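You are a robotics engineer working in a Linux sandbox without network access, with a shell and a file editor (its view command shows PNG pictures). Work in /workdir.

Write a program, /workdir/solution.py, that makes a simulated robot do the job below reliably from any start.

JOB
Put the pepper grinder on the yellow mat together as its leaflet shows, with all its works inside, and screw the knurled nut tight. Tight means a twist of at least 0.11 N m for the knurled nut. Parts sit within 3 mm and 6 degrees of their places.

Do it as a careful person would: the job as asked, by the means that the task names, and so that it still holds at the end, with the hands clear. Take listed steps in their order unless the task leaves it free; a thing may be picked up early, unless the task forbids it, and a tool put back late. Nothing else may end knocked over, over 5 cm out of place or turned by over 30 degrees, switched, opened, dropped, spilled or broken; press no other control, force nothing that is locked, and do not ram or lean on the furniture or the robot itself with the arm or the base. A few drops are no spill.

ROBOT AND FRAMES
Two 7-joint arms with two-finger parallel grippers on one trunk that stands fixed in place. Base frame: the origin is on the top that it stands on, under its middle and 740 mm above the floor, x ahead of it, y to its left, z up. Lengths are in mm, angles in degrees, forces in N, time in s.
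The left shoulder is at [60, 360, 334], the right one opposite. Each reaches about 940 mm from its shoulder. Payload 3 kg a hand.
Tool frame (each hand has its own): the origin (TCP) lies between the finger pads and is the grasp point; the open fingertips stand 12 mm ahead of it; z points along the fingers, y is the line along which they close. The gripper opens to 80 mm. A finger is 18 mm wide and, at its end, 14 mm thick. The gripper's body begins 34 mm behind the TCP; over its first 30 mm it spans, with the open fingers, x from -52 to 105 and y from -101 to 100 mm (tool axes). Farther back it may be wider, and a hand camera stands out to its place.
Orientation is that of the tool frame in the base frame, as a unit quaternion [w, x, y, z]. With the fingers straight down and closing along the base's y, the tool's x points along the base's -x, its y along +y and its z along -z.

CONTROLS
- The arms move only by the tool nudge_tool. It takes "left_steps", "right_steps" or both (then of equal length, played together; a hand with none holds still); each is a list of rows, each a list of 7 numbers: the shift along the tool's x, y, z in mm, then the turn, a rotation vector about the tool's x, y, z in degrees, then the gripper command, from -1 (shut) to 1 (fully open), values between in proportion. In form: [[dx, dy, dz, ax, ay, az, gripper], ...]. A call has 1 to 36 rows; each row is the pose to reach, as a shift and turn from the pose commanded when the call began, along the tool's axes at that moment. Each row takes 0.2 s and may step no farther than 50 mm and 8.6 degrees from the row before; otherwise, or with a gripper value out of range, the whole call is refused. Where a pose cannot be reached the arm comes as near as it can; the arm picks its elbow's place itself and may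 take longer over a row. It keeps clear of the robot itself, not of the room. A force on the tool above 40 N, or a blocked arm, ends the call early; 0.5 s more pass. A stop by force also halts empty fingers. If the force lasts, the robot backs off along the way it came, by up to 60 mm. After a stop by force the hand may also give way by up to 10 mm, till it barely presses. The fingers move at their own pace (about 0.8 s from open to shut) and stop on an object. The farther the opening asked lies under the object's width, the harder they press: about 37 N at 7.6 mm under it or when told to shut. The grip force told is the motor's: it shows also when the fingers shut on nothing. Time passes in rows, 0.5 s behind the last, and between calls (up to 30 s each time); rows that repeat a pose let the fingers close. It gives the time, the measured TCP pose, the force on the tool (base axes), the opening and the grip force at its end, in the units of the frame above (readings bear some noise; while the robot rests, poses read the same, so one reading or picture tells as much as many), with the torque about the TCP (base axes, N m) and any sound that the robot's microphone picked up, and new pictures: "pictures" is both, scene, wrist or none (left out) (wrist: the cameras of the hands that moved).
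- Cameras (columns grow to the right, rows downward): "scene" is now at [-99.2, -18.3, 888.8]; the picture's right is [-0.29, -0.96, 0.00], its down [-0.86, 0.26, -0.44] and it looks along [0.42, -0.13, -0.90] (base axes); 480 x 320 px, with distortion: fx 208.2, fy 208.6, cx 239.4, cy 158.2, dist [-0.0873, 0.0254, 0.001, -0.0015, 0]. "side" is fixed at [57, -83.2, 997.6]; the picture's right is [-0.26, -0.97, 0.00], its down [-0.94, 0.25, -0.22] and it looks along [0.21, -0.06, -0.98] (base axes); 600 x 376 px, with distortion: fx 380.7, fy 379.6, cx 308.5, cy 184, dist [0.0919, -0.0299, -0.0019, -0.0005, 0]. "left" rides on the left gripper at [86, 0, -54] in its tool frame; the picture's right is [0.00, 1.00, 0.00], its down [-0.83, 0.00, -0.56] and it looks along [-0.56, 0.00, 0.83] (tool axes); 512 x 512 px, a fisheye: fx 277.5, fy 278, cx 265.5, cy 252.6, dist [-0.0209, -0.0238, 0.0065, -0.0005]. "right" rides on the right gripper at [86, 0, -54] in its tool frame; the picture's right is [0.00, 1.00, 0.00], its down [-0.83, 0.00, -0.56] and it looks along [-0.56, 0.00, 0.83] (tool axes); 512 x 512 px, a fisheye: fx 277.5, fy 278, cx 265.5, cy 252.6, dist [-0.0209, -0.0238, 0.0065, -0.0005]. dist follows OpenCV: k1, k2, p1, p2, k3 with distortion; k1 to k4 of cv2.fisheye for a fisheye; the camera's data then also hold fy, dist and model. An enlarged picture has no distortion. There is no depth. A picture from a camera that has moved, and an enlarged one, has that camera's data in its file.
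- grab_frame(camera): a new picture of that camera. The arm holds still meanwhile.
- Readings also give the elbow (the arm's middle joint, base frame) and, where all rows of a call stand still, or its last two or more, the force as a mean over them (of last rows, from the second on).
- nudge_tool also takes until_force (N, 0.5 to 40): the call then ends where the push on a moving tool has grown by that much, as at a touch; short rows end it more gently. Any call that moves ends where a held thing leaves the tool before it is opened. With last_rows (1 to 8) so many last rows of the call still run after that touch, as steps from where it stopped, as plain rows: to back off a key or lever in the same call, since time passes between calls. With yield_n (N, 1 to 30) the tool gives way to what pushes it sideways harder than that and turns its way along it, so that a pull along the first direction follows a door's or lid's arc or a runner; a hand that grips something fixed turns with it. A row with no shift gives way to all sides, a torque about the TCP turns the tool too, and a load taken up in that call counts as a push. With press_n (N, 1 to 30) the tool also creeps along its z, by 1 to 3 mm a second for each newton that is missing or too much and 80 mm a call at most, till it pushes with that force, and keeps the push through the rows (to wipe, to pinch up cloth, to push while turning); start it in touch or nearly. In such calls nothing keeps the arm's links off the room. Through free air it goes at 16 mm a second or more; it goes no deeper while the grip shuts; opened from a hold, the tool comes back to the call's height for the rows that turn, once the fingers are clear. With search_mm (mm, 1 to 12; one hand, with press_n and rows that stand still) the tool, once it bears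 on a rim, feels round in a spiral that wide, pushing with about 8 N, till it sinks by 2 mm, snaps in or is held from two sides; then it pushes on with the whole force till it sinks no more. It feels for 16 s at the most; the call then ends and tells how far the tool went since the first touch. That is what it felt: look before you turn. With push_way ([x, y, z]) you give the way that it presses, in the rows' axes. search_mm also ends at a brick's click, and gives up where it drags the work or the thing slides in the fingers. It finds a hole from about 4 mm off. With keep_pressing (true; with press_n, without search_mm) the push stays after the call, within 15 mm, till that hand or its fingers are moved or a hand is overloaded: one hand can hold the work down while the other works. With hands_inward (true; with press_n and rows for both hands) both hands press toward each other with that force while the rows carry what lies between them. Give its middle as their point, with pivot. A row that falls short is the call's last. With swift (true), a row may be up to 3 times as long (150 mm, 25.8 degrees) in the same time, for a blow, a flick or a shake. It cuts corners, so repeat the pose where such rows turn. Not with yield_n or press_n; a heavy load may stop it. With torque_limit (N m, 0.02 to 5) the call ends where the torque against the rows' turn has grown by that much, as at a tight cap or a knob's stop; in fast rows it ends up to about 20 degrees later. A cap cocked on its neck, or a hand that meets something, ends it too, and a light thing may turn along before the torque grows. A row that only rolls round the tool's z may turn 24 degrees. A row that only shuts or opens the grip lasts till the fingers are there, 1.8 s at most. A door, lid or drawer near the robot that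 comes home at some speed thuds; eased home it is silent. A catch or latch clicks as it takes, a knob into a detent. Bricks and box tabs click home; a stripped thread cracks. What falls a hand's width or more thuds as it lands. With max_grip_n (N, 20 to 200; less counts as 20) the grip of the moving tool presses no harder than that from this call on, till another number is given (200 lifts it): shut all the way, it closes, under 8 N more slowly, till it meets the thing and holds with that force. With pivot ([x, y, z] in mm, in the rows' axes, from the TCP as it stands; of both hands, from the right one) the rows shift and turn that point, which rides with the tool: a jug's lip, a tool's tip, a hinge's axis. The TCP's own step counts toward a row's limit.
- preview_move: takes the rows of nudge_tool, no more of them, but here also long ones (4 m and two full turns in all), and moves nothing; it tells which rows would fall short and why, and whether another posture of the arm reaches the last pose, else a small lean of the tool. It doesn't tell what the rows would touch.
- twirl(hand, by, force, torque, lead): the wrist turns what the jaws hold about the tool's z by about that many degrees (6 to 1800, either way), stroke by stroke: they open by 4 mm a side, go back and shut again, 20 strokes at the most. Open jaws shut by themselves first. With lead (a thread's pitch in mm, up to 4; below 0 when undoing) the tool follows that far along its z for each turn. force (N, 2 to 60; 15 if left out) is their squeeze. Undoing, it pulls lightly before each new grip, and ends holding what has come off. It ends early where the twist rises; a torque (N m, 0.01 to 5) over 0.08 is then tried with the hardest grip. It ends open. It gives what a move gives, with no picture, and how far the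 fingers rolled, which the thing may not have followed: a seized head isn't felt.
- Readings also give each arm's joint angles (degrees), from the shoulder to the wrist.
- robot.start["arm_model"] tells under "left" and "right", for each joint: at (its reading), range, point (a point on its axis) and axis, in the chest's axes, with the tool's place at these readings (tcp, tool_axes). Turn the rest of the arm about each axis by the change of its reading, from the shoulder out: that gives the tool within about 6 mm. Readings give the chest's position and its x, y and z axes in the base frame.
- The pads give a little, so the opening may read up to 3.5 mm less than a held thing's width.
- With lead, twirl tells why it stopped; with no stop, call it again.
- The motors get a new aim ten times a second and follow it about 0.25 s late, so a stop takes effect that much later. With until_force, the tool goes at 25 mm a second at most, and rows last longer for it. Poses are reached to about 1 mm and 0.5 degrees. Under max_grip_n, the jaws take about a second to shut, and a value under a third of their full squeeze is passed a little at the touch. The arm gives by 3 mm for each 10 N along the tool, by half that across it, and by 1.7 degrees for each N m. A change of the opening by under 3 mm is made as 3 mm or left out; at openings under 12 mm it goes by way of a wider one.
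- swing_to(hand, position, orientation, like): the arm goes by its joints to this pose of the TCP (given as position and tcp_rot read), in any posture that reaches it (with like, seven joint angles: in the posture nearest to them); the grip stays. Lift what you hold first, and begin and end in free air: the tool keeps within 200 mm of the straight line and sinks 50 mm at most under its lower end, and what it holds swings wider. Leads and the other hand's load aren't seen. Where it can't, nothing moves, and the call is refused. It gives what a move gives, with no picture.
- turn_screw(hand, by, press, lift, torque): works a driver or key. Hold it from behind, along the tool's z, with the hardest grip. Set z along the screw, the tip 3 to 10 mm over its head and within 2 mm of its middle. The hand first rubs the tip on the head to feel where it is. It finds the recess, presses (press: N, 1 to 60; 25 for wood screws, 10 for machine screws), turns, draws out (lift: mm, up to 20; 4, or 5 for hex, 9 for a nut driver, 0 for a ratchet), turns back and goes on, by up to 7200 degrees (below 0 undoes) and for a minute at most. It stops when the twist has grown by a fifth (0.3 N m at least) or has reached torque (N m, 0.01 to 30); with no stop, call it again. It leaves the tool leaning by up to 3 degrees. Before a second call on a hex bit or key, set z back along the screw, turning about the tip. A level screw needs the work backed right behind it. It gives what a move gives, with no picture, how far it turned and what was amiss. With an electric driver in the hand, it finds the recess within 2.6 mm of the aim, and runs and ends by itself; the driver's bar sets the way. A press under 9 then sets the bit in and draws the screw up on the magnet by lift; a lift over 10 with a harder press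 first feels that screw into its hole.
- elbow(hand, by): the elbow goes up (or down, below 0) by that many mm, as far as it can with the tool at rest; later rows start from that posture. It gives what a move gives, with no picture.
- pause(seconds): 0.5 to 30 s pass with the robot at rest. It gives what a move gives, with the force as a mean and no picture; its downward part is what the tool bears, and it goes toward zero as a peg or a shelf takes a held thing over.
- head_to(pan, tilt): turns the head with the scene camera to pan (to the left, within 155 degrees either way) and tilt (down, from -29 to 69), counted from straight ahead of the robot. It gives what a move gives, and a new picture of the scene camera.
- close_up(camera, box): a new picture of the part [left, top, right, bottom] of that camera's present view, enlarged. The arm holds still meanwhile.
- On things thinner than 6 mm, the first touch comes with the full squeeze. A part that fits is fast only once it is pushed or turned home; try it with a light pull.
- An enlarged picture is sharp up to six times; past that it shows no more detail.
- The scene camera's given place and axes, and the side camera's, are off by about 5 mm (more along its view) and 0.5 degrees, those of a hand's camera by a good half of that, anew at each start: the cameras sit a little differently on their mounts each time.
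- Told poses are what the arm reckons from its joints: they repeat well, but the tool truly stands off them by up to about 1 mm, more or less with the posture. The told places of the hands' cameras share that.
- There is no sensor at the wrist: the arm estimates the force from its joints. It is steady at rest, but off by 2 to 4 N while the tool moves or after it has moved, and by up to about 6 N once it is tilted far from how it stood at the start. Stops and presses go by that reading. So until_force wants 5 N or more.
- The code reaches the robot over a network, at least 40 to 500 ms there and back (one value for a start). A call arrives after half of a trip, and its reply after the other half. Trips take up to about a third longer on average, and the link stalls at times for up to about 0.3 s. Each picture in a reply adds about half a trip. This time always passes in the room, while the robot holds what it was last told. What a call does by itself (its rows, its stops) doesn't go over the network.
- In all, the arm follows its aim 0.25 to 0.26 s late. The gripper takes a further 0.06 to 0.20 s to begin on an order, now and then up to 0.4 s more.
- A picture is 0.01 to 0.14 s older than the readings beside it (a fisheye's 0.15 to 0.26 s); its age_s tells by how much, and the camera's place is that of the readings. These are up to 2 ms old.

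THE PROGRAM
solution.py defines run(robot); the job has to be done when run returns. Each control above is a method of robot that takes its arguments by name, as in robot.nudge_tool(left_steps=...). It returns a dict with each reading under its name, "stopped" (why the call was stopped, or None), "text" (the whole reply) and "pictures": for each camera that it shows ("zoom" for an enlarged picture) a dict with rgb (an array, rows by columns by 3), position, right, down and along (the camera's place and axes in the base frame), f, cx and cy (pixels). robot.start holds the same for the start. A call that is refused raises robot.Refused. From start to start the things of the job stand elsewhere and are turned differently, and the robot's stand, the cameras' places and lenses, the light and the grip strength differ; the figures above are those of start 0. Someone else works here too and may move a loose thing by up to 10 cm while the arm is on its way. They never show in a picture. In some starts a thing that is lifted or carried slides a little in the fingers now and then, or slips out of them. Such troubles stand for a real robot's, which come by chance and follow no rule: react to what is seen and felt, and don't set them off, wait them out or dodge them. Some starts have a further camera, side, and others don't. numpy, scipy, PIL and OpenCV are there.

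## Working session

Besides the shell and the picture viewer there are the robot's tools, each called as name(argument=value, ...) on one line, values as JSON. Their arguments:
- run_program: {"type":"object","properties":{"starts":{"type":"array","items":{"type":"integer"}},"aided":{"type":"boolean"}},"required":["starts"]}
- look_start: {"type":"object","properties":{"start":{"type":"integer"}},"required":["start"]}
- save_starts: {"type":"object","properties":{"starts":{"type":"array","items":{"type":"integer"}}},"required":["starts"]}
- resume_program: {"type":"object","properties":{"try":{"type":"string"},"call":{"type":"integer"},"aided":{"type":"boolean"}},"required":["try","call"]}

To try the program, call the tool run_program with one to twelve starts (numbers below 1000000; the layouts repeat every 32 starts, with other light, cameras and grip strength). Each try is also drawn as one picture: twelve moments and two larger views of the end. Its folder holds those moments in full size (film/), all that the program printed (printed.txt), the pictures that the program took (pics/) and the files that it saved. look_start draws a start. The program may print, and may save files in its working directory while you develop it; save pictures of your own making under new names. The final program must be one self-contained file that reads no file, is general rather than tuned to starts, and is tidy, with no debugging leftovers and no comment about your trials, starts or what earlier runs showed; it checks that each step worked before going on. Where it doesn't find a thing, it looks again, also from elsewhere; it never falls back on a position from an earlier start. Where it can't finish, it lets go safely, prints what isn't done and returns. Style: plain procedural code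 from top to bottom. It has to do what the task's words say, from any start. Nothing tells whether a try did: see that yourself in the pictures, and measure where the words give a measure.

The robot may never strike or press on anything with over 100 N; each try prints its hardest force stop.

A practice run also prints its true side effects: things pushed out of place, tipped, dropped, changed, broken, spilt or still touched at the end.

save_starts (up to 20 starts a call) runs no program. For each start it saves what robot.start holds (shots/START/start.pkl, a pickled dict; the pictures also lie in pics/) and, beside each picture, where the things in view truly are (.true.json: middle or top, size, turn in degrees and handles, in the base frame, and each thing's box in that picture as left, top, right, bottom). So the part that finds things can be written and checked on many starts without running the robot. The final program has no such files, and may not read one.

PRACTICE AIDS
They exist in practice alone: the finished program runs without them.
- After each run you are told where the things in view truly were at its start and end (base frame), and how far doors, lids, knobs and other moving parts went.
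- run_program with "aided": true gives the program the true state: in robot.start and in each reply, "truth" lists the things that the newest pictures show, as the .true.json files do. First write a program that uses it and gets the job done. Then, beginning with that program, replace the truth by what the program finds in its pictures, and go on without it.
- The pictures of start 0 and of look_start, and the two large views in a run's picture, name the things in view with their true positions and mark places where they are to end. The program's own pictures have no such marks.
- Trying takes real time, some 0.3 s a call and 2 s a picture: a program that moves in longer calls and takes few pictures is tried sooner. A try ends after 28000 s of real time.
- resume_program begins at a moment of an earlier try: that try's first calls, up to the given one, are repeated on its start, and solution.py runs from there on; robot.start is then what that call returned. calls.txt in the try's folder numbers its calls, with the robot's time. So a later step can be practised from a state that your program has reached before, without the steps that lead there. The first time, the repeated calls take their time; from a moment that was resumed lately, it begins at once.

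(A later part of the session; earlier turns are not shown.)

```bash
cd /workdir; ls; ls src; cat mk.sh; wc -l src/*; cat src/00_head.py src/10_kin.py
```

```text
build.sh
dev.py
dims.py
e1.py
e2.py
e3.py
e4.py
e5.py
e6.py
e7.py
geo14.pkl
kin.py
last.sh
lay.py
lib0.py
lib1.py
m.png
m1.png
mk.sh
mont.py
off.py
old
pics
prof.py
r1.py
runs
shots
showlog.py
solution.py
src
start0
summ.py
sv.py
t1.py
t2.py
t3.py
t4.py
t5.py
t6.py
t7.py
t8.py
t9.py
tk.py
vis.py
00_head.py
10_kin.py
20_move.py
30_fit.py
40_find.py
45_survey.py
50_hand.py
55_thread.py
60_nut.py
80_main.py
85_dbg.txt
86_stub.txt
90_test.py
91_creep.py
92_head.txt
92_res.py
93_res.py
94_head.txt
95_x.txt
96_data.txt
#!/bin/bash
cat src/[0-8]*.py src/85_dbg.txt "$@" > solution.py; python3 -m pyflakes solution.py 2>/dev/null | head; python3 -c "import ast;ast.parse(open('solution.py').read())"
   60 src/00_head.py
  197 src/10_kin.py
  154 src/20_move.py
  179 src/30_fit.py
   66 src/40_find.py
  102 src/45_survey.py
  182 src/50_hand.py
  126 src/55_thread.py
   91 src/60_nut.py
   54 src/80_main.py
   58 src/85_dbg.txt
   24 src/86_stub.txt
   30 src/90_test.py
   24 src/91_creep.py
   18 src/92_head.txt
   40 src/92_res.py
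   33 src/93_res.py
    5 src/94_head.txt
   20 src/95_x.txt
   49 src/96_data.txt
 1512 total
"""Puts the pepper grinder together: spindle, cone, ring, spring, body, guide bush, head, knurled nut.

Lengths are in mm and angles in degrees. A part's pose is [x, y, z of its foot, lean about x, lean about y, yaw].
"""
from types import SimpleNamespace

import cv2
import numpy as np
from scipy.spatial.transform import Rotation as Rot

UP = np.array([0.0, 0.0, 1.0])

# Outlines and rims are (radius, height) pairs; "square" is half the side of a square hole and its height;
# "rests" are the tilts at which a part can come to rest. Ring, spring and bush are the same either way up.
SHAPES = {
    "spindle": dict(profile=[(3.0, 126.0), (3.0, 133.0), (2.0, 134.0)], rims=[(2.0, 134.0)], rests=(0, 101), colour="any"),
    "cone": dict(profile=[(12.9, 0), (12.9, 7.5), (8.3, 17)], rims=[(8.3, 17), (12.7, 0)], square=(3.49, 17),
                 rests=(0, 117, 180), colour="dark"),
    "ring": dict(profile=[(17.8, 0), (19, 1.2), (19, 17.3), (17.8, 18.5)], rims=[(13.6, 18.5), (17.8, 18.5), (13.6, 0), (17.8, 0)],
                 rests=(0, 90), colour="pale"),
    "spring": dict(profile=[(6.7, 0.5), (6.7, 19.2)], rims=[(5.2, 19.6), (5.2, 0)], rests=(0, 90), colour="yellow"),
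    "body": dict(profile=[(26, 0), (27, 2), (27, 14), (25, 78), (25, 84.5), (24, 86)], rims=[(13.85, 86), (19.3, 0)],
                 rests=(0, 92, 180), colour="wood"),
    "bush": dict(profile=[(12.6, 0), (13.6, 1), (13.6, 10.4), (12.6, 11.4)], rims=[(4.82, 11.4), (4.82, 0)],
                 rests=(0, 90), colour="dark"),
    "head": dict(profile=[(22, 0), (24, 3), (25.9, 12), (26, 19), (24.5, 25), (22.6, 30), (17, 34.3), (12, 36.2)],
                 rims=[(14, 0), (22, 0)], square=(3.49, 36.2), rests=(0, 95, 124, 141, 159, 180), colour="wood"),
    "nut": dict(profile=[(8.3, 0), (10.5, 3), (10.5, 13), (7.7, 15.8), (3, 17.2)], rims=[(10.3, 13.5), (8.1, 0), (2.7, 0)],
                rests=(0, 90, 180), colour="pale"),
}
FOOT_RADIUS, FOOT_HEIGHT, SHAFT_HALF, SHOULDER, TIP = 26.85, 5.0, 3.21, 124.5, 134.0
CORNERS = np.array([[1, 1], [-1, 1], [-1, -1], [1, -1]])

# Width at the grip, height of the fingertips over the part's foot, and height of its foot in the grinder.
WIDTH = dict(spindle=7, cone=26, ring=38, spring=13.5, body=51, bush=27, head=52, nut=20.5)
FINGERTIPS = dict(spindle=96, cone=2, ring=3, spring=3, body=73, bush=2.5, head=7, nut=3)
SEAT = dict(cone=5.7, ring=5.5, spring=22.5, body=5.8, bush=86.4, head=91.7, nut=127.8)
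LOWEST = dict(bush=89.5)
MAT, JAW_ROOM, GRIP, FREE_AIR, HOVER, LEAD = 0.3, 18, 30, 200, 52, 5
STANDING, UPSIDE_DOWN, ANY_LEAN = 20, 150, (0, -12, 12, -25, 24, -38, -48)
PITCH, STROKE, TIGHT, STIFFNESS = 1.0, 280, 0.14, 2.4
PROBES = [(0, 0, 0), (0, 0, 0), (1.2, 0, 3), (-1.2, 0, -3), (0, 1.2, 6), (0, -1.2, -6)]

# The hand without its fingers, as boxes in the tool frame: palm, side box, camera, its bracket, wrist, knob, cable.
HAND_BOXES = [[(-19, -102, -55), (19, 102, -34)], [(-24, -102, -100), (24, 102, -50)], [(-52, -16, -82), (-24, 16, -34)],
              [(68, -16, -74), (105, 16, -34)], [(24, -8, -95), (70, 8, -62)], [(-42, -42, -215), (42, 42, -95)],
              [(0, -88, -140), (75, 0, -95)], [(-8, 40, -115), (8, 105, -90)]]
CAMERA_PLACE = np.array([86.3, 0, -54.7])
MOUNT_DOUBT = np.array([3, 3, 3, 0.4, 0.4, 0.4])
CAMERA_AXES = np.array([[0, 1, 0], [-0.8267, 0, -0.5627], [-0.5627, 0, 0.8267]])


class GiveUp(Exception):
    """The job can't be finished."""


class Retry(Exception):
    """A step went wrong; it is begun anew after another look round."""


# ---------------------------------------------------------------- kinematics

def unit(vector):
    return vector / np.linalg.norm(vector)


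def heading(vector):
    return np.degrees(np.arctan2(vector[1], vector[0]))


def spin(yaw):
    return Rot.from_euler("z", yaw, degrees=True).as_matrix()


def tool_axes(yaw, lean=0):
    """Fingers down with the camera behind them, seen along yaw; a lean tips the fingers ahead and the camera down."""
    return spin(yaw) @ Rot.from_euler("y", -lean, degrees=True).as_matrix() @ np.diag([-1.0, 1.0, -1.0])


def turn_of(angles):
    """Rotation of a part from its two leans and its yaw."""
    return Rot.from_rotvec([angles[0], angles[1], 0], degrees=True).as_matrix() @ spin(angles[2])


def pose_of(position, rot):
    """A part's pose from the place of its foot and its rotation."""
    lean = unit(np.cross(UP, rot[:, 2]) + [1e-9, 0, 0]) * np.degrees(np.arccos(np.clip(rot[2, 2], -1, 1)))
    return np.array([*position, lean[0], lean[1], heading((turn_of([lean[0], lean[1], 0]).T @ rot)[:, 0])])


def tilt_of(pose):
    return np.hypot(pose[3], pose[4])


def chain(arm, q):
    """Joint points, joint axes, TCP and tool axes (base frame) for each row of joint angles."""
    rot, shift = np.tile(arm.chest_axes, (len(q), 1, 1)), np.tile(arm.chest, (len(q), 1))
    points, axes = [], []
    for i in range(7):
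        point, axis = arm.model["point"][i], arm.model["axis"][i]
        points.append(rot @ point + shift)
        axes.append(rot @ axis)
        turn = Rot.from_rotvec(np.outer(q[:, i] - arm.model["at"][i], axis), degrees=True).as_matrix()
        shift = shift + np.einsum("nij,nj->ni", rot, point - turn @ point)
        rot = rot @ turn
    return np.stack(points, 1), np.stack(axes, 1), rot @ arm.model["tcp"] + shift, rot @ arm.model["tool_axes"].T


def strain(arm, q):
    """How awkward postures are (twisted links, joints near their ends), and the gradient of that."""
    low, high = arm.model["range"].T
    twist = np.array([0, 0, 1 / 60, 0, 1 / 70, 0, 0]) ** 2
    room = np.array([20, 20, 20, 14, 20, 18, 25])
    under, over = np.maximum(0, low + room - q) / 10, np.maximum(0, q - high + room) / 10
    return (twist * q ** 2 + under ** 2 + over ** 2).sum(1), 2 * twist * q + (over - under) / 5


def solve_joints(arm, q, position, rot, rounds, ease=60):
    """Brings each row of joint angles to its pose, easing its strain on the way; tells which rows got there."""
    low, high = arm.model["range"].T
    for k in range(rounds):
        points, axes, tcp, tool = chain(arm, q)
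        miss = np.hstack([(position - tcp) / 300, Rot.from_matrix(rot @ tool.transpose(0, 2, 1)).as_rotvec()])
        jac = np.concatenate([np.cross(axes, tcp[:, None] - points) / 300, axes], 2).transpose(0, 2, 1)
        drift = np.radians(np.clip(-ease * strain(arm, q)[1], -6, 6)) * (k < rounds - 8)
        want = miss - np.einsum("nij,nj->ni", jac, drift)
        gram = jac @ jac.transpose(0, 2, 1) + 1e-3 * np.eye(6)
        step = np.degrees(drift + np.einsum("nji,nj->ni", jac, np.linalg.solve(gram, want[..., None])[..., 0]))
        q = np.clip(q + step / np.maximum(1, np.abs(step).max(1, keepdims=True) / 20), low + 2, high - 2)
    return q, np.abs(miss).max(1) < 0.004


def follow(arm, paths, rots):
    """Postures along tool paths (n, points, 3) with their orientations (n, points, 3, 3).

    Returns, for every way found, the path's index, its postures and their worst strain.
    """
    facing = heading((paths[:, -1] - arm.shoulder).T) * arm.model["axis"][0][2]
    seeds = [(swing, wrist, roll) for swing, wrist in ((0, 0), (25, 130), (-25, -130)) for roll in (-130, 40)]
    index = np.repeat(np.arange(len(paths)), len(seeds))
    q = np.array([[ahead - swing, 20, swing, 135, wrist, 20, roll] for ahead in facing for swing, wrist, roll in seeds], float)
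    q, reached = solve_joints(arm, q, paths[index, -1], rots[index, -1], 45)
    index, track = index[reached], q[reached][:, None]
    for k in range(paths.shape[1] - 2, -1, -1):
        if len(index) == 0:
            break
        q, reached = solve_joints(arm, track[:, 0], paths[index, k], rots[index, k], 12, 20)
        reached &= np.abs(q - track[:, 0]).max(1) < 35
        index, track = index[reached], np.concatenate([q[:, None], track], 1)[reached]
    return index, track, strain(arm, track.reshape(-1, 7))[0].reshape(track.shape[:2]).max(1, initial=0)


# ---------------------------------------------------------------- keeping clear of the room

def size_of(name):
    """Largest radius and height of a part."""
    profile = np.array(SHAPES[name]["profile"])
    return (FOOT_RADIUS if name == "spindle" else profile[:, 0].max()), profile[-1, 1]


def circle(radius, height, count):
    angle = np.arange(count) * 2 * np.pi / count
    return np.column_stack([radius * np.cos(angle), radius * np.sin(angle), np.full(count, height)])


def column(radius, low, high):
    """Points on an upright cylinder."""
    heights = np.linspace(low, high, int((high - low) / 12) + 2)
    return np.vstack([circle(radius, height, max(6, int(radius * 0.7))) for height in heights])


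def surface(name, pose):
    """Points on a part."""
    if name == "spindle":
        points = np.vstack([column(FOOT_RADIUS, 0, FOOT_HEIGHT), column(4.5, 0, SHOULDER), column(3, SHOULDER, TIP)])
    else:
        points = column(size_of(name)[0], 0, size_of(name)[1])
    return points @ turn_of(pose[3:]).T + pose[:3]


def obstacles(job, without=()):
    """Points on the things that stand about, save the parts named."""
    parts = [surface(name, pose) for name, pose in job.places.items() if name not in without]
    return np.vstack(parts + [[[0, 0, -999]]])


def hand_boxes(opening):
    fingers = [[(-9, opening / 2, -7), (9, opening / 2 + 15, 12)], [(-12, opening / 2 + 4, -36), (12, opening / 2 + 29, -7)]]
    mirrored = [[(a[0], -b[1], a[2]), (b[0], -a[1], b[2])] for a, b in fingers]
    return np.array(fingers + mirrored + HAND_BOXES, float)


def box_corners(boxes):
    return boxes[:, [[a, b, c] for a in (0, 1) for b in (0, 1) for c in (0, 1)], np.arange(3)]


def gap_to_points(path, rots, boxes, points):
    """Least distance of boxes in the tool frame from some points, while the tool goes along a path."""
    local = ((points - np.reshape(path, (-1, 1, 3))) @ rots).reshape(-1, 3)
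    local = local[((local > boxes[:, 0].min(0) - 25) & (local < boxes[:, 1].max(0) + 25)).all(1)]
    beyond = np.maximum(boxes[:, 0, None] - local, local - boxes[:, 1, None])
    return (np.linalg.norm(np.maximum(beyond, 0), axis=2) + np.minimum(beyond.max(2), 0)).min(initial=25)


def gap_to_leaflet(job, points):
    """Distance of points from the leaflet, a sheet that leans back from its foot behind the mat."""
    ahead = (job.leaflet_x + 0.5 * points[..., 2] - points[..., 0]) * 0.89
    return np.maximum(ahead, points[..., 2] - 270)


def hand_gap(job, way, boxes, points):
    """Least gap that a hand and its load keep from the things about, the leaflet and (counted more lightly) the table."""
    corners = np.einsum("kij,bcj->kbci", way.rots, box_corners(boxes)) + way.path[:, None, None]
    gap = min(gap_to_leaflet(job, corners).min(), 2.5 * corners[:, 4:4 + len(HAND_BOXES), :, 2].min())
    return min(gap, gap_to_points(way.path, way.rots, boxes, points)) if gap > 0 else gap


def forearm_gap(job, arm, postures, points):
    joints = chain(arm, postures)[0]
    wrist = np.stack([joints[:, 6], joints[:, 5], (2 * joints[:, 5] + joints[:, 3]) / 3], 1).reshape(-1, 3)
    return min(gap_to_leaflet(job, wrist).min(), wrist[:, 2].min() - 10, np.linalg.norm(wrist[:, None] - points, axis=2).min()) - 65


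def way_down(arm, stops, rot, top, cost=0.0):
    """A way of the tool from free air, at the height top, through some stops; its first stop has the index LEAD.

    Where the wrist is too near the arm's own base to come straight down, it comes in on an arc about the shoulder.
    """
    first, shares = stops[0] - arm.shoulder, np.linspace(1, 0, LEAD, endpoint=False)
    if np.hypot(*(first - 207 * rot[:, 2])[:2]) > 320:
        lead, turns = stops[0] + np.outer(shares, max(0, top - stops[0][2]) * UP), np.tile(np.eye(3), (LEAD, 1, 1))
    else:
        low, high = np.arcsin(np.clip([first[2], top + 20 - arm.shoulder[2]] / np.linalg.norm(first), -1, 1))
        turns = Rot.from_rotvec(np.outer(shares * max(0, high - low), unit(np.cross(first, UP)))).as_matrix()
        lead = arm.shoulder + turns @ first
    return SimpleNamespace(path=np.vstack([lead, stops]), rots=np.concatenate([turns @ rot, [rot] * len(stops)]), cost=cost)


def rank(job, arm, ways, boxes, points):
    """The ways that the arm can go without touching anything, the best first."""
    robot = [column(85, 0, 80) + arm.shoulder * [1, 1, 0], column(66, 90, 300) + arm.shoulder * [1, 1, 0], column(45, 0, 300)]
    for way in ways:
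        way.gap = hand_gap(job, way, boxes, np.vstack([points, *robot]))
    ways = [way for way in ways if way.gap > 3]
    if not ways:
        return []
    index, tracks, strains = follow(arm, np.array([way.path for way in ways]), np.array([way.rots for way in ways]))
    ranked = []
    for k in np.unique(index):
        way, easiest = ways[k], np.where(index == k, strains, np.inf).argmin()
        way.posture, way.gap = tracks[easiest, 0], min(way.gap, forearm_gap(job, arm, tracks[easiest], points))
        way.cost += strains[easiest] + (max(0, 22 - way.gap) / 7) ** 2
        if way.gap > 3:
            ranked.append(way)
    return sorted(ranked, key=lambda way: way.cost)
```

```bash
cd /workdir; cat src/20_move.py src/30_fit.py
```

```text
# ---------------------------------------------------------------- moving the arms

def take_readings(job, reply):
    for arm in job.arms.values():
        if arm.name + "_position" in reply:
            arm.position = np.array(reply[arm.name + "_position"], float)
            arm.measured_rot = Rot.from_quat(np.roll(reply[arm.name + "_tcp_rot"], -1)).as_matrix()
            arm.joints = np.array(reply[arm.name + "_joint angles"], float)
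            arm.force = np.array(reply[arm.name + "_ft_force"], float)
            arm.torque = np.array(reply[arm.name + "_wrist_torque"], float)
            arm.opening = reply[arm.name + "_opening"]
    return reply


def make_job(robot):
    """The state that the steps share. An arm's aim and rot are its commanded pose."""
    start = robot.start
    job = SimpleNamespace(robot=robot, arms={}, places={}, done=[], mat=None, leaflet_x=np.inf)
    for name in ("right", "left"):
        model = {key: np.array(value, float) for key, value in start["arm_model"][name].items()}
        chest, chest_axes = np.array(start["chest position"], float), np.array(start["chest axes"], float).T
        job.arms[name] = SimpleNamespace(name=name, model=model, chest=chest, chest_axes=chest_axes, jaws=80.0, load=None,
                                         shoulder=chest + chest_axes @ model["point"][0], lens=start["pictures"][name],
                                         mount=np.zeros(6), mount_doubt=MOUNT_DOUBT, way=None)
    take_readings(job, start)
    for arm in job.arms.values():
        arm.aim, arm.rot = arm.position, arm.measured_rot
    return job


def row_to(arm, position, rot):
    turn = Rot.from_matrix(arm.rot.T @ rot).as_rotvec(degrees=True)
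    return [*map(float, (position - arm.aim) @ arm.rot), *map(float, turn), float(arm.jaws / 40 - 1)]


def mind_load(arm, reply):
    if arm.load is not None and (arm.opening < arm.load.width - 4 or "left the tool" in str(reply["stopped"])):
        name, arm.load = arm.load.name, None
        raise Retry(f"the {name} slipped out of the fingers")


def play(job, arm, rows, position, rot, **options):
    """Plays rows that end at this pose. Tells whether the tool got there, give or take the arm's yield."""
    begin = arm.aim
    reply = take_readings(job, job.robot.nudge_tool(**{arm.name + "_steps": rows}, **options))
    near = np.linalg.norm(arm.position - position) < 5 + 0.4 * np.linalg.norm(arm.force)
    arrived = near and not reply["stopped"] and Rot.from_matrix(rot.T @ arm.measured_rot).magnitude() < 0.05
    if arrived:
        arm.aim, arm.rot = position, rot
    else:
        line = position - begin
        arm.aim = begin + line * np.dot(arm.position - begin, line) / max(np.dot(line, line), 1e-6)
        if np.linalg.norm(arm.aim - arm.position) > 3 or Rot.from_matrix(arm.rot.T @ arm.measured_rot).magnitude() > 0.015:
            arm.aim, arm.rot = arm.position, arm.measured_rot
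    mind_load(arm, reply)
    return arrived


def travel(job, arm, path, rots, step=30, **options):
    """Moves the tool through some poses along straight lines. Tells whether it got there."""
    rows = [np.array(row_to(arm, arm.aim, arm.rot))]
    for position, rot in zip(path, rots):
        row = np.array(row_to(arm, position, rot))
        count = max(np.linalg.norm((row - rows[-1])[:3]) / step, np.linalg.norm((row - rows[-1])[3:6]) / 7)
        rows += list(np.linspace(rows[-1], row, 1 + int(np.clip(np.ceil(count), 1, 36 // len(path))))[1:])
    return play(job, arm, np.array(rows[1:]).tolist(), np.array(path[-1], float), rots[-1], **options)


def slide(job, arm, position, rot=None, **options):
    return travel(job, arm, [np.array(position, float)], [arm.rot if rot is None else rot], **options)


def wind(job, arm, centre, by, sink=0.0, step=8):
    """Turns the hand clockwise about the upright line through centre, and sinks it on the way."""
    rows = []
    for share in np.linspace(0, 1, int(np.ceil(abs(by) / step)) + 1)[1:]:
        position = centre + spin(-by * share) @ (arm.aim - centre) - sink * share * UP
        rows.append(row_to(arm, position, arm.rot))
        rows[-1][3:6] = map(float, -by * share * arm.rot[2])
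    return play(job, arm, rows, position, spin(-by) @ arm.rot)


def set_jaws(job, arm, opening, **options):
    arm.jaws = float(np.clip(opening, 0, 80))
    play(job, arm, [row_to(arm, arm.aim, arm.rot)] * 2, arm.aim, arm.rot, **options)


def in_reach(job, arm, way):
    """Asks the robot whether the tool can follow a way from where it stands."""
    rows = [row_to(arm, position, rot) for position, rot in zip(way.path[1:], way.rots[1:])]
    return "fall short" not in job.robot.preview_move(**{arm.name + "_steps": rows})["text"]


def halfway(arm, posture):
    """A pose and posture well up in the air, about midway between the arm's posture and another."""
    middle = (arm.joints + posture)[None] / 2
    _, _, tcp, tool = chain(arm, middle)
    away = tcp[0] - arm.shoulder
    raised = arm.shoulder + [*away[:2] * max(1, 400 / np.hypot(*away[:2])), max(away[2], 0)]
    middle = solve_joints(arm, middle, raised, tool, 20, 0)[0]
    _, _, tcp, tool = chain(arm, middle)
    return tcp[0], tool[0], middle[0]


def swing(job, arm, position, rot, posture, detours=2):
    """Goes by the joints to a pose in free air, in stages if need be. Tells whether it got there."""
    orientation = np.roll(Rot.from_matrix(rot).as_quat(), 1)
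    try:
        reply = job.robot.swing_to(hand=arm.name, position=[*map(float, position)], orientation=[*map(float, orientation)],
                                   like=[*map(float, posture)])
    except job.robot.Refused:
        between = halfway(arm, posture)
        return (detours > 0 and between[0][2] > 280 and gap_to_leaflet(job, between[0]) > 30
                and swing(job, arm, *between, detours - 1) and swing(job, arm, position, rot, posture, detours - 1))
    take_readings(job, reply)
    arrived = np.linalg.norm(arm.position - position) < 5 and Rot.from_matrix(rot.T @ arm.measured_rot).magnitude() < 0.04
    arm.aim, arm.rot = (np.array(position, float), rot) if arrived else (arm.position, arm.measured_rot)
    mind_load(arm, reply)
    return arrived


def enter(job, arm, ways):
    """Goes to the first stop of the best way that the robot itself finds in reach. Tells whether there was one."""
    for way in ways[:12]:
        leave(job, arm)
        if swing(job, arm, way.path[0], way.rots[0], way.posture) and in_reach(job, arm, way):
            arm.way = way
            if travel(job, arm, way.path[1:LEAD + 1], way.rots[1:LEAD + 1], until_force=12):
                return True
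            if np.linalg.norm(arm.force) > 9:
                raise Retry("the hand met something on its way down")
    leave(job, arm)
    return False


def leave(job, arm):
    """Goes straight up to the first stop of the way that the arm is on, and from there back into free air."""
    way = arm.way
    if way is not None:
        if arm.aim[2] < way.path[LEAD, 2] - 1:
            slide(job, arm, [*arm.aim[:2], way.path[LEAD, 2]], step=15)
        here = np.abs(way.path[:LEAD + 1, 2] - arm.aim[2])[::-1].argmin()
        back = slice(max(LEAD - here - 1, 0), None, -1)
        travel(job, arm, way.path[back], way.rots[back] @ way.rots[LEAD - here].T @ arm.rot)
        arm.way = None


def go_to(job, arm, poses):
    """Goes to the easiest of these poses in free air. Tells whether one was in reach."""
    leave(job, arm)
    index, tracks, strains = follow(arm, np.array([[place] for place, _ in poses], float), np.array([[rot] for _, rot in poses]))
    return any(swing(job, arm, *poses[index[k]], tracks[k, 0]) for k in np.argsort(strains)[:6])


# ---------------------------------------------------------------- fitting a part to pictures

def mounted(view, mount):
    """Place and axes of a hand camera, corrected by how it sits on its mount."""
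    if not mount.any():
        return view.position, view.axes
    return view.position + mount[:3] @ view.axes, Rot.from_rotvec(mount[3:], degrees=True).as_matrix() @ view.axes


def project(view, mount, points):
    position, axes = mounted(view, mount)
    seen = (points - position) @ axes.T
    return seen[..., :2] / seen[..., 2:] * view.f + view.centre


def segment(start, end, count):
    share = (np.arange(count)[:, None] + 1) / (count + 1)
    return start + share * (np.array(end) - start), np.tile(np.array(end) - start, (count, 1))


def silhouette(profile, to_pixels):
    """Points and directions along the outline of a round part, leaving out hollow flanks."""
    cloud = np.vstack([circle(radius, height, 72) for radius, height in profile])
    pixels = to_pixels(cloud)
    order = cv2.convexHull(pixels.astype(np.float32), returnPoints=False)[:, 0]
    order = np.append(order, order[0])
    length = np.append(0, np.cumsum(np.linalg.norm(np.diff(pixels[order], axis=0), axis=1)))
    at = np.linspace(0, length[-1], 90, endpoint=False)
    k = np.searchsorted(length, at, side="right") - 1
    along = cloud[order[k + 1]] - cloud[order[k]]
    points = cloud[order[k]] + along * ((at - length[k]) / (length[k + 1] - length[k]))[:, None]
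    solid = np.abs(along[:, 2]) < 25
    return points[solid], along[solid], pixels[order]


def shaft_edges(eye, to_pixels, keyed):
    """Pieces of edge on the spindle below its tip: the foot, and the shaft as a square bar or, of unknown yaw, as a round one."""
    pieces = [silhouette([(FOOT_RADIUS, 0.3), (FOOT_RADIUS, FOOT_HEIGHT)], to_pixels)[:2]]
    for k in range(4 if keyed else 0):
        corner, neighbour = CORNERS[k] * SHAFT_HALF, CORNERS[k - 1] * SHAFT_HALF
        pieces.append(segment([*corner, SHOULDER], [*neighbour, SHOULDER], 10))
        if (CORNERS[k] * eye[:2] > SHAFT_HALF).any():
            pieces.append(segment([*corner, SHOULDER], [*corner, SHOULDER - 24], 16))
    for side in () if keyed else (-3.8, 3.8):
        flank = side * unit(np.cross(UP, eye))
        pieces.append(segment(flank + SHOULDER * UP, flank + 40 * UP, 24))
    return pieces


def edges(name, pose, view, mount, keyed=True):
    """Points (in the part's frame) on the edges that a view shows of a part, and their normals in the picture.

    Unless keyed, the edges that depend on the part's yaw are left out.
    """
    shape, rot = SHAPES[name], turn_of(pose[3:])
    to_pixels = lambda points: project(view, mount, points @ rot.T + pose[:3])
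    eye = (mounted(view, mount)[0] - pose[:3]) @ rot
    faces_eye = lambda height: unit(eye - height * UP)[2] * (1 if height else -1) > 0.15
    points, along, hull = silhouette(shape["profile"], to_pixels)
    pieces = [(points, along)]
    for rim in (circle(radius, height, 40) for radius, height in shape["rims"] if faces_eye(height)):
        pieces.append((rim, np.cross(UP, rim)))
    if keyed and "square" in shape and tilt_of(pose) < 60:
        half, height = shape["square"]
        pieces += [segment([*CORNERS[k] * half, height], [*CORNERS[k - 1] * half, height], 10) for k in range(4)]
    if name == "spindle":
        pieces = pieces if keyed else [(points[::5], along[::5])]
        for points, along in shaft_edges(eye, to_pixels, keyed and tilt_of(pose) < 60):
            free = [cv2.pointPolygonTest(hull.astype(np.float32), tuple(p), True) < -2 for p in to_pixels(points)]
            pieces.append((points[free], along[free]))
    points, along = (np.vstack(column) for column in zip(*pieces))
    pixels = to_pixels(points)
    step = to_pixels(points + along * 0.01) - pixels
    normals = step[:, ::-1] * [1, -1] / np.linalg.norm(step, axis=1, keepdims=True)
    inside = ((pixels > 6) & (pixels < np.array(view.rgb.shape[1::-1]) - 7)).all(1)
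    return points[inside], normals[inside]


def make_view(picture):
    rgb = picture["rgb"].astype(np.float32)
    smooth = cv2.GaussianBlur(np.sqrt(rgb + 12), (0, 0), 1.1)
    slopes = [cv2.Sobel(smooth, cv2.CV_32F, *order, ksize=3) / 8 for order in ((1, 0), (0, 1))]
    grain = np.median(np.sqrt((slopes[0] ** 2 + slopes[1] ** 2).sum(2)))
    return SimpleNamespace(rgb=rgb, slopes=[slope / grain for slope in slopes], f=picture["f"],
                           position=np.array(picture["position"]), centre=np.array([picture["cx"], picture["cy"]]),
                           axes=np.array([picture["right"], picture["down"], picture["along"]]))


def contrast(view, pixels, normals):
    """Slope of the colours across and along edges at these pixels, in units of the picture's grain."""
    u, v = (np.ascontiguousarray(pixels[..., k], np.float32) for k in (0, 1))
    du, dv = (cv2.remap(slope, u, v, cv2.INTER_LINEAR) for slope in view.slopes)
    nu, nv = normals[:, None, None, 0], normals[:, None, None, 1]
    return np.linalg.norm(du * nu + dv * nv, axis=2), np.linalg.norm(du * nv - dv * nu, axis=2)


def find_edges(view, pixels, normals, reach):
    """How far along each normal the clearest near edge lies, and how sure that is (0 to 1)."""
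    offsets = np.arange(-reach - 1, reach + 1.01, 0.5)
    across, along = contrast(view, pixels[:, None] + offsets[:, None] * normals[:, None], normals)
    middle = across[:, 1:-1]
    sure = np.clip((middle - 1.5 * along[:, 1:-1] - 1) / 4, 0, None)
    merit = ((middle > across[:, :-2]) & (middle >= across[:, 2:])) * np.sqrt(np.minimum(sure, 4))
    best = (merit * np.exp(-(offsets[1:-1] / reach) ** 2 * 1.5)).argmax(1)
    rows = np.arange(len(pixels))
    before, peak, after = (across[rows, best + k] for k in range(3))
    between = np.clip((after - before) / (2 * (2 * peak - before - after) + 1e-6), -1, 1)
    return offsets[best + 1] + between / 2, np.minimum(merit[rows, best], 1) ** 2


def best_shift(view, pixels, normals, reach):
    """The shift of a whole outline, in pixels, that lays it best on the picture's edges."""
    steps = np.arange(-reach, reach + 1, 2.0)
    shifts = np.stack(np.meshgrid(steps, steps), -1).reshape(-1, 2)
    across, along = contrast(view, pixels[:, None] + shifts, normals)
    score = np.clip((across - 1.5 * along - 1) / 6, 0, 1).mean(0).reshape(len(steps), -1)
    return shifts[cv2.GaussianBlur(score.astype(np.float32), (0, 0), 1.0).argmax()]


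def fit(name, views, pose, doubt, mount, mount_doubt=0.0, keyed=True, slack=0.1):
    """Fits a part's pose (x, y, z of its foot, two leans, yaw) to the edges in some views.

    The doubts are standard deviations of the guesses. Returns the pose, the mount, the share of the part's edges
    that was found in each view, and the pose's remaining doubt.
    """
    guess, rot = np.concatenate([pose[:3], np.zeros(3), mount, np.zeros(2 * len(views))]), turn_of(pose[3:])
    scales = [view.f / ((pose[:3] + [0, 0, SHAPES[name]["profile"][-1][1]] - view.position) @ view.axes[2]) for view in views]
    spread = np.concatenate([doubt, np.ones(6) * mount_doubt, np.repeat(scales, 2) * slack]) + 1e-6
    state = guess.copy()

    def pixels_of(state, k, points):
        return project(views[k], state[6:12], points @ (turn_of(state[3:6]) @ rot).T + state[:3]) + state[12 + 2 * k:14 + 2 * k]

    for round_, reach in enumerate((10, 10, 7, 5, 4, 3, 3, 3)):
        normal_matrix, pull, found = np.diag(spread ** -2.0), (guess - state) / spread ** 2, []
        for k, view in enumerate(views):
            points, normals = edges(name, pose_of(state[:3], turn_of(state[3:6]) @ rot), view, state[6:12], keyed)
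            if len(points) < 10:
                found.append(0.0)
                continue
            pixels = pixels_of(state, k, points)
            shift = np.zeros(2)
            if round_ == 0:
                shift = best_shift(view, pixels, normals, min(80, int(2.5 * scales[k] * np.hypot(spread[:2].max(), spread[6]))))
            miss, sure = find_edges(view, pixels + shift, normals, reach)
            weight = sure / (1 + (miss / (0.35 * reach)) ** 2) / (2.0 * (1 + reach / 3)) ** 2
            slope = np.zeros((len(points), len(state)))
            for i in [*range(12), 12 + 2 * k, 13 + 2 * k]:
                slope[:, i] = ((pixels_of(state + 0.01 * np.eye(len(state))[i], k, points) - pixels) * normals).sum(1) / 0.01
            normal_matrix += slope.T @ (slope * weight[:, None])
            pull += slope.T @ (weight * (miss + normals @ shift))
            found.append(float(np.mean(sure * (np.abs(miss) < 2))))
        state = state + np.linalg.solve(normal_matrix, pull)
    return SimpleNamespace(pose=pose_of(state[:3], turn_of(state[3:6]) @ rot), mount=state[6:12], found=np.array(found),
                           shifts=state[12:].reshape(-1, 2))


def camera_of(arm):
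    """Where a hand's camera is told to be."""
    return SimpleNamespace(position=arm.position + arm.rot @ CAMERA_PLACE, axes=CAMERA_AXES @ arm.rot.T)


def fisheye_pixels(lens, position, axes, points):
    seen = (points - position) @ axes.T
    off = np.maximum(np.hypot(seen[..., 0], seen[..., 1]), 1e-9)
    angle = np.arctan2(off, seen[..., 2])
    bent = angle * (1 + sum(k * angle ** (2 * i + 2) for i, k in enumerate(lens["dist"])))
    return seen[..., :2] * (bent / off)[..., None] * [lens["f"], lens["fy"]] + [lens["cx"], lens["cy"]]


def close_look(job, arm, points):
    """An enlarged picture that shows these points."""
    pixels = fisheye_pixels(arm.lens, *mounted(camera_of(arm), arm.mount), points)
    half = np.clip(np.ptp(pixels, axis=0).max() / 2 + 12, 43, 200)
    middle = np.clip((pixels.min(0) + pixels.max(0)) / 2, half, 511 - half)
    box = [int(round(edge)) for edge in (*(middle - half), *(middle + half))]
    return make_view(job.robot.close_up(camera=arm.name, box=box)["pictures"]["zoom"])
```

```bash
cd /workdir; cat src/40_find.py src/45_survey.py
```

```text
# ---------------------------------------------------------------- finding the mat

def picture_pixels(picture, points):
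    """Where points appear in a whole picture of any camera."""
    position, axes = np.array(picture["position"]), np.array([picture["right"], picture["down"], picture["along"]])
    if picture["model"] == "fisheye":
        return fisheye_pixels(picture, position, axes, points)
    seen = (points - position) @ axes.T
    lens = np.array([[picture["f"], 0, picture["cx"]], [0, picture["fy"], picture["cy"]], [0, 0, 1]])
    pixels = cv2.projectPoints(seen.reshape(-1, 3), np.zeros(3), np.zeros(3), lens, np.array(picture["dist"]))[0]
    return np.where(np.hypot(seen[..., :1], seen[..., 1:2]) < 1.7 * seen[..., 2:], pixels.reshape(*points.shape[:-1], 2), -9)


def mat_outline(pictures):
    """The corners of the largest yellow patch on the table, or None."""
    ground = np.stack(np.meshgrid(np.arange(0, 760, 4.0), np.arange(-860, 860, 4.0), [0.0]), -1)[:, :, 0]
    yellow = np.zeros(ground.shape[:2], np.uint8)
    for picture in pictures:
        plan = cv2.remap(picture["rgb"], picture_pixels(picture, ground).astype(np.float32), None, cv2.INTER_LINEAR)
        yellow |= cv2.inRange(cv2.cvtColor(cv2.blur(plan, (3, 3)), cv2.COLOR_RGB2HSV), (12, 120, 35), (36, 255, 255))
    count, labels, stats, _ = cv2.connectedComponentsWithStats(cv2.morphologyEx(yellow, cv2.MORPH_OPEN, np.ones((5, 5))))
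    if count < 2 or stats[1:, cv2.CC_STAT_AREA].max() < 1500:
        return None
    patch = ground[labels == 1 + stats[1:, cv2.CC_STAT_AREA].argmax(), :2]
    return cv2.boxPoints(cv2.minAreaRect(patch.astype(np.float32)))


def find_mat(job):
    job.mat = mat_outline([job.robot.start["pictures"]["scene"]])
    for pan in (-40, 0, 40, -70, 70):
        if job.mat is None:
            job.mat = mat_outline([job.robot.head_to(pan=pan, tilt=60)["pictures"]["scene"]])
    if job.mat is None:
        raise GiveUp("there is no yellow mat to be seen")


def choose_arm(job):
    """Parks the arm that is farther from the mat and returns the other."""
    arm, idle = sorted(job.arms.values(), key=lambda arm: abs(arm.shoulder[1] - job.mat[:, 1].mean()))
    slide(job, idle, [*idle.aim[:2], 420], until_force=15)
    go_to(job, idle, [([350, idle.shoulder[1], 420], tool_axes(0))])
    slide(job, arm, [*arm.aim[:2], 380], until_force=15)
    return arm


def calibrate(job, arm):
    """Measures the spindle from three sides, and with it how the hand's camera sits on its mount."""
    spindle, views = job.places["spindle"], []
    for yaw in (-60, 40, 140):
        ways = []
        for turn in (0, -20, 20, -40, 40):
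            rot = tool_axes(yaw + turn)
            place = spindle[:3] + 185 * UP - 62 * rot[:, 0]
            ways.append(way_down(arm, [place], rot, FREE_AIR + 30, abs(turn) / 20))
        if enter(job, arm, rank(job, arm, ways, hand_boxes(80), obstacles(job))):
            views.append(close_look(job, arm, np.vstack([circle(36, 0, 8), circle(16, TIP, 8)]) + spindle[:3]))
    if len(views) < 2:
        raise GiveUp("the spindle is out of reach")
    seen = fit("spindle", views, spindle, [2, 2, 0.01, 0.01, 0.01, 3], arm.mount, MOUNT_DOUBT)
    seen = fit("spindle", views, seen.pose, [1, 1, 0.01, 0.01, 0.01, 3], seen.mount, np.array([1, 1, 1, 0.3, 0.3, 0.3]))
    if seen.found.min() < 0.5:
        raise Retry("the spindle is not where it was")
    arm.mount, arm.mount_doubt, job.places["spindle"] = seen.mount, np.zeros(6), seen.pose
    print('DBG mount', arm.mount)


# ---------------------------------------------------------------- looking round the table

def plan_view(arm, whole, tiles, area):
    """An area of the table as seen straight down from where a camera is, pieced together from its pictures."""
    camera = SimpleNamespace(position=np.array(whole["position"]), axes=np.array([whole["right"], whole["down"], whole["along"]]))
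    eye, axes = mounted(camera, arm.mount)
    ground = np.stack(np.meshgrid(*(np.arange(low + 2, high, 4.0) for low, high in area.T), [0.0], indexing="ij"), -1)[:, :, 0]
    spread = lambda pixels: cv2.resize(pixels.astype(np.float32), None, fx=8, fy=8)
    plan = cv2.remap(whole["rgb"], spread(fisheye_pixels(whole, eye, axes, ground)), None, cv2.INTER_LINEAR).astype(np.float32)
    for tile in sorted(tiles, key=lambda tile: tile.f):
        pixels = project(tile, arm.mount, ground)
        inset = np.minimum(pixels, 511 - pixels).min(2)
        piece = cv2.remap(tile.rgb, spread(pixels), None, cv2.INTER_LINEAR)
        if (inset > 0).any():
            exposure = np.median((plan[4::8, 4::8][inset > 0] + 1) / (piece[4::8, 4::8][inset > 0] + 1), axis=0)
            plan += np.clip(spread(inset) / 12, 0, 1)[..., None] * (piece * exposure - plan)
    cy, cx = (eye[:2] - area[0]) * 2 - 0.5
    return make_view(dict(rgb=plan, f=2 * eye[2], cx=cx, cy=cy, position=eye, right=[0, 1, 0], down=[1, 0, 0], along=-UP))


def halved(picture):
    return cv2.resize(picture, None, fx=0.5, fy=0.5, interpolation=cv2.INTER_AREA)


def align_plans(plans):
    """Shifts two plan views, taken from opposite sides, so that the table itself coincides in them."""
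    first, second = (halved(np.log(plan.rgb[..., 0] + 20) - np.log(plan.rgb[..., 2] + 20)) for plan in plans)
    shift = np.array(cv2.minMaxLoc(cv2.matchTemplate(second, first[90:-90, 90:-90], cv2.TM_CCOEFF_NORMED)[74:-74, 74:-74])[3]) - 16
    plans[0].centre, plans[1].centre = plans[0].centre - shift, plans[1].centre + shift


def prepare_plan(plan):
    """Adds maps, at 1 mm a pixel, of what is still unexplained and of how clear an edge is near, for eight directions."""
    du, dv = plan.slopes
    uu, uv, vv = (halved((a * b).sum(2)) for a, b in ((du, du), (du, dv), (dv, dv)))
    across = [np.sqrt(np.abs(uu * c * c + 2 * uv * c * s + vv * s * s)) for c, s, _ in circle(1, 0, 16)[:8].astype(np.float32)]
    clear = [np.clip((across[k] - 1.2 * across[k - 4] - 2) / 6, 0, 1) for k in range(8)]
    plan.edges = np.array([cv2.dilate(layer, np.ones((3, 3))) for layer in clear])
    plan.unexplained = np.ones(uu.shape, np.uint8)


def outlines(plan, name, pose):
    """Convex polygons that cover a part in a plan view."""
    profiles = [SHAPES[name]["profile"]]
    if name == "spindle":
        profiles = [[(FOOT_RADIUS, 0), (FOOT_RADIUS, FOOT_HEIGHT)], [(4, 0), (4, TIP)]]
    to_pixels = lambda points: project(plan, np.zeros(6), points @ turn_of(pose[3:]).T + pose[:3])
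    return [silhouette(profile, to_pixels)[2] for profile in profiles]


def explain(plans, name, pose):
    """Takes a part that has been found out of the search for the others."""
    for plan in plans:
        for outline in outlines(plan, name, pose):
            cv2.fillConvexPoly(plan.unexplained, np.round(outline / 2).astype(np.int32), 0)
            cv2.polylines(plan.unexplained, [np.round(outline / 2).astype(np.int32)], True, 0, 4)
        plan.edges *= plan.unexplained


def resting_pose(name, place, tilt, yaw):
    """The pose of a part that rests on the table at a tilt, with its top toward yaw and its middle over place."""
    pose = pose_of(np.zeros(3), spin(yaw) @ turn_of([0, tilt, 0]))
    middle = turn_of(pose[3:])[:2, 2] * size_of(name)[1] / 2
    profile = np.array(SHAPES[name]["profile"] + [(FOOT_RADIUS, 0)] * (name == "spindle"))
    pose[:3] = *(place[:2] - middle), MAT + (profile @ [np.sin(np.radians(tilt)), -np.cos(np.radians(tilt))]).max()
    return pose


def edge_scores(plans, name, pose, steps):
    """The share of a part's unhidden edges that the plan views show, for the pose shifted by all these steps in x and y."""
    shown, unhidden, count = 0, 0, 0
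    for plan in plans:
        points, normals = (column[::2] for column in edges(name, pose, plan, np.zeros(6), False))
        points = points @ turn_of(pose[3:]).T + pose[:3]
        gain = plan.position[2] / (plan.position[2] - points[:, 2])
        pixels = (project(plan, np.zeros(6), points)[..., None] / 2 + gain[:, None, None] * steps + 0.25).astype(int)
        rows, columns = (np.clip(pixels[:, 1 - k], 0, plan.unexplained.shape[k] - 1) for k in (0, 1))
        direction = np.round(heading(normals.T) / 22.5).astype(int) % 8
        shown = shown + plan.edges[direction[:, None, None], rows[:, :, None], columns[:, None]].sum(0)
        unhidden = unhidden + plan.unexplained[rows[:, :, None], columns[:, None]].sum(0)
        count += len(points)
    return shown / (0.8 * unhidden + 0.2 * count + 1e-6)


def sightings(plans, name, tilts, cells):
    """The likeliest poses of a part at these tilts, within 50 mm of some places."""
    steps, found = np.arange(-50, 51, 2.0), []
    for tilt in tilts:
        turn = 180 if len(SHAPES[name]["rests"]) == 2 and name != "spindle" else 360
        for yaw in np.arange(0, turn, min(15, 450 / size_of(name)[1]) if tilt % 180 else 360):
            for cell in cells:
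                scores = edge_scores(plans, name, resting_pose(name, cell, tilt, yaw), steps)
                best = np.unravel_index(scores.argmax(), scores.shape)
                found.append((scores[best], cell + steps[list(best)], tilt, yaw))
    chosen = []
    for score, place, tilt, yaw in sorted(found, key=lambda sighting: -sighting[0]):
        alike = [other for other in chosen if np.linalg.norm(other[0] - place) < 25]
        if len(chosen) < 8 and len(alike) < 4 and all(other[1] != tilt or abs((other[2] - yaw + 180) % 360 - 180) > 40 for other in alike):
            chosen.append((place, tilt, yaw))
    return [resting_pose(name, *sighting) for sighting in chosen]
```

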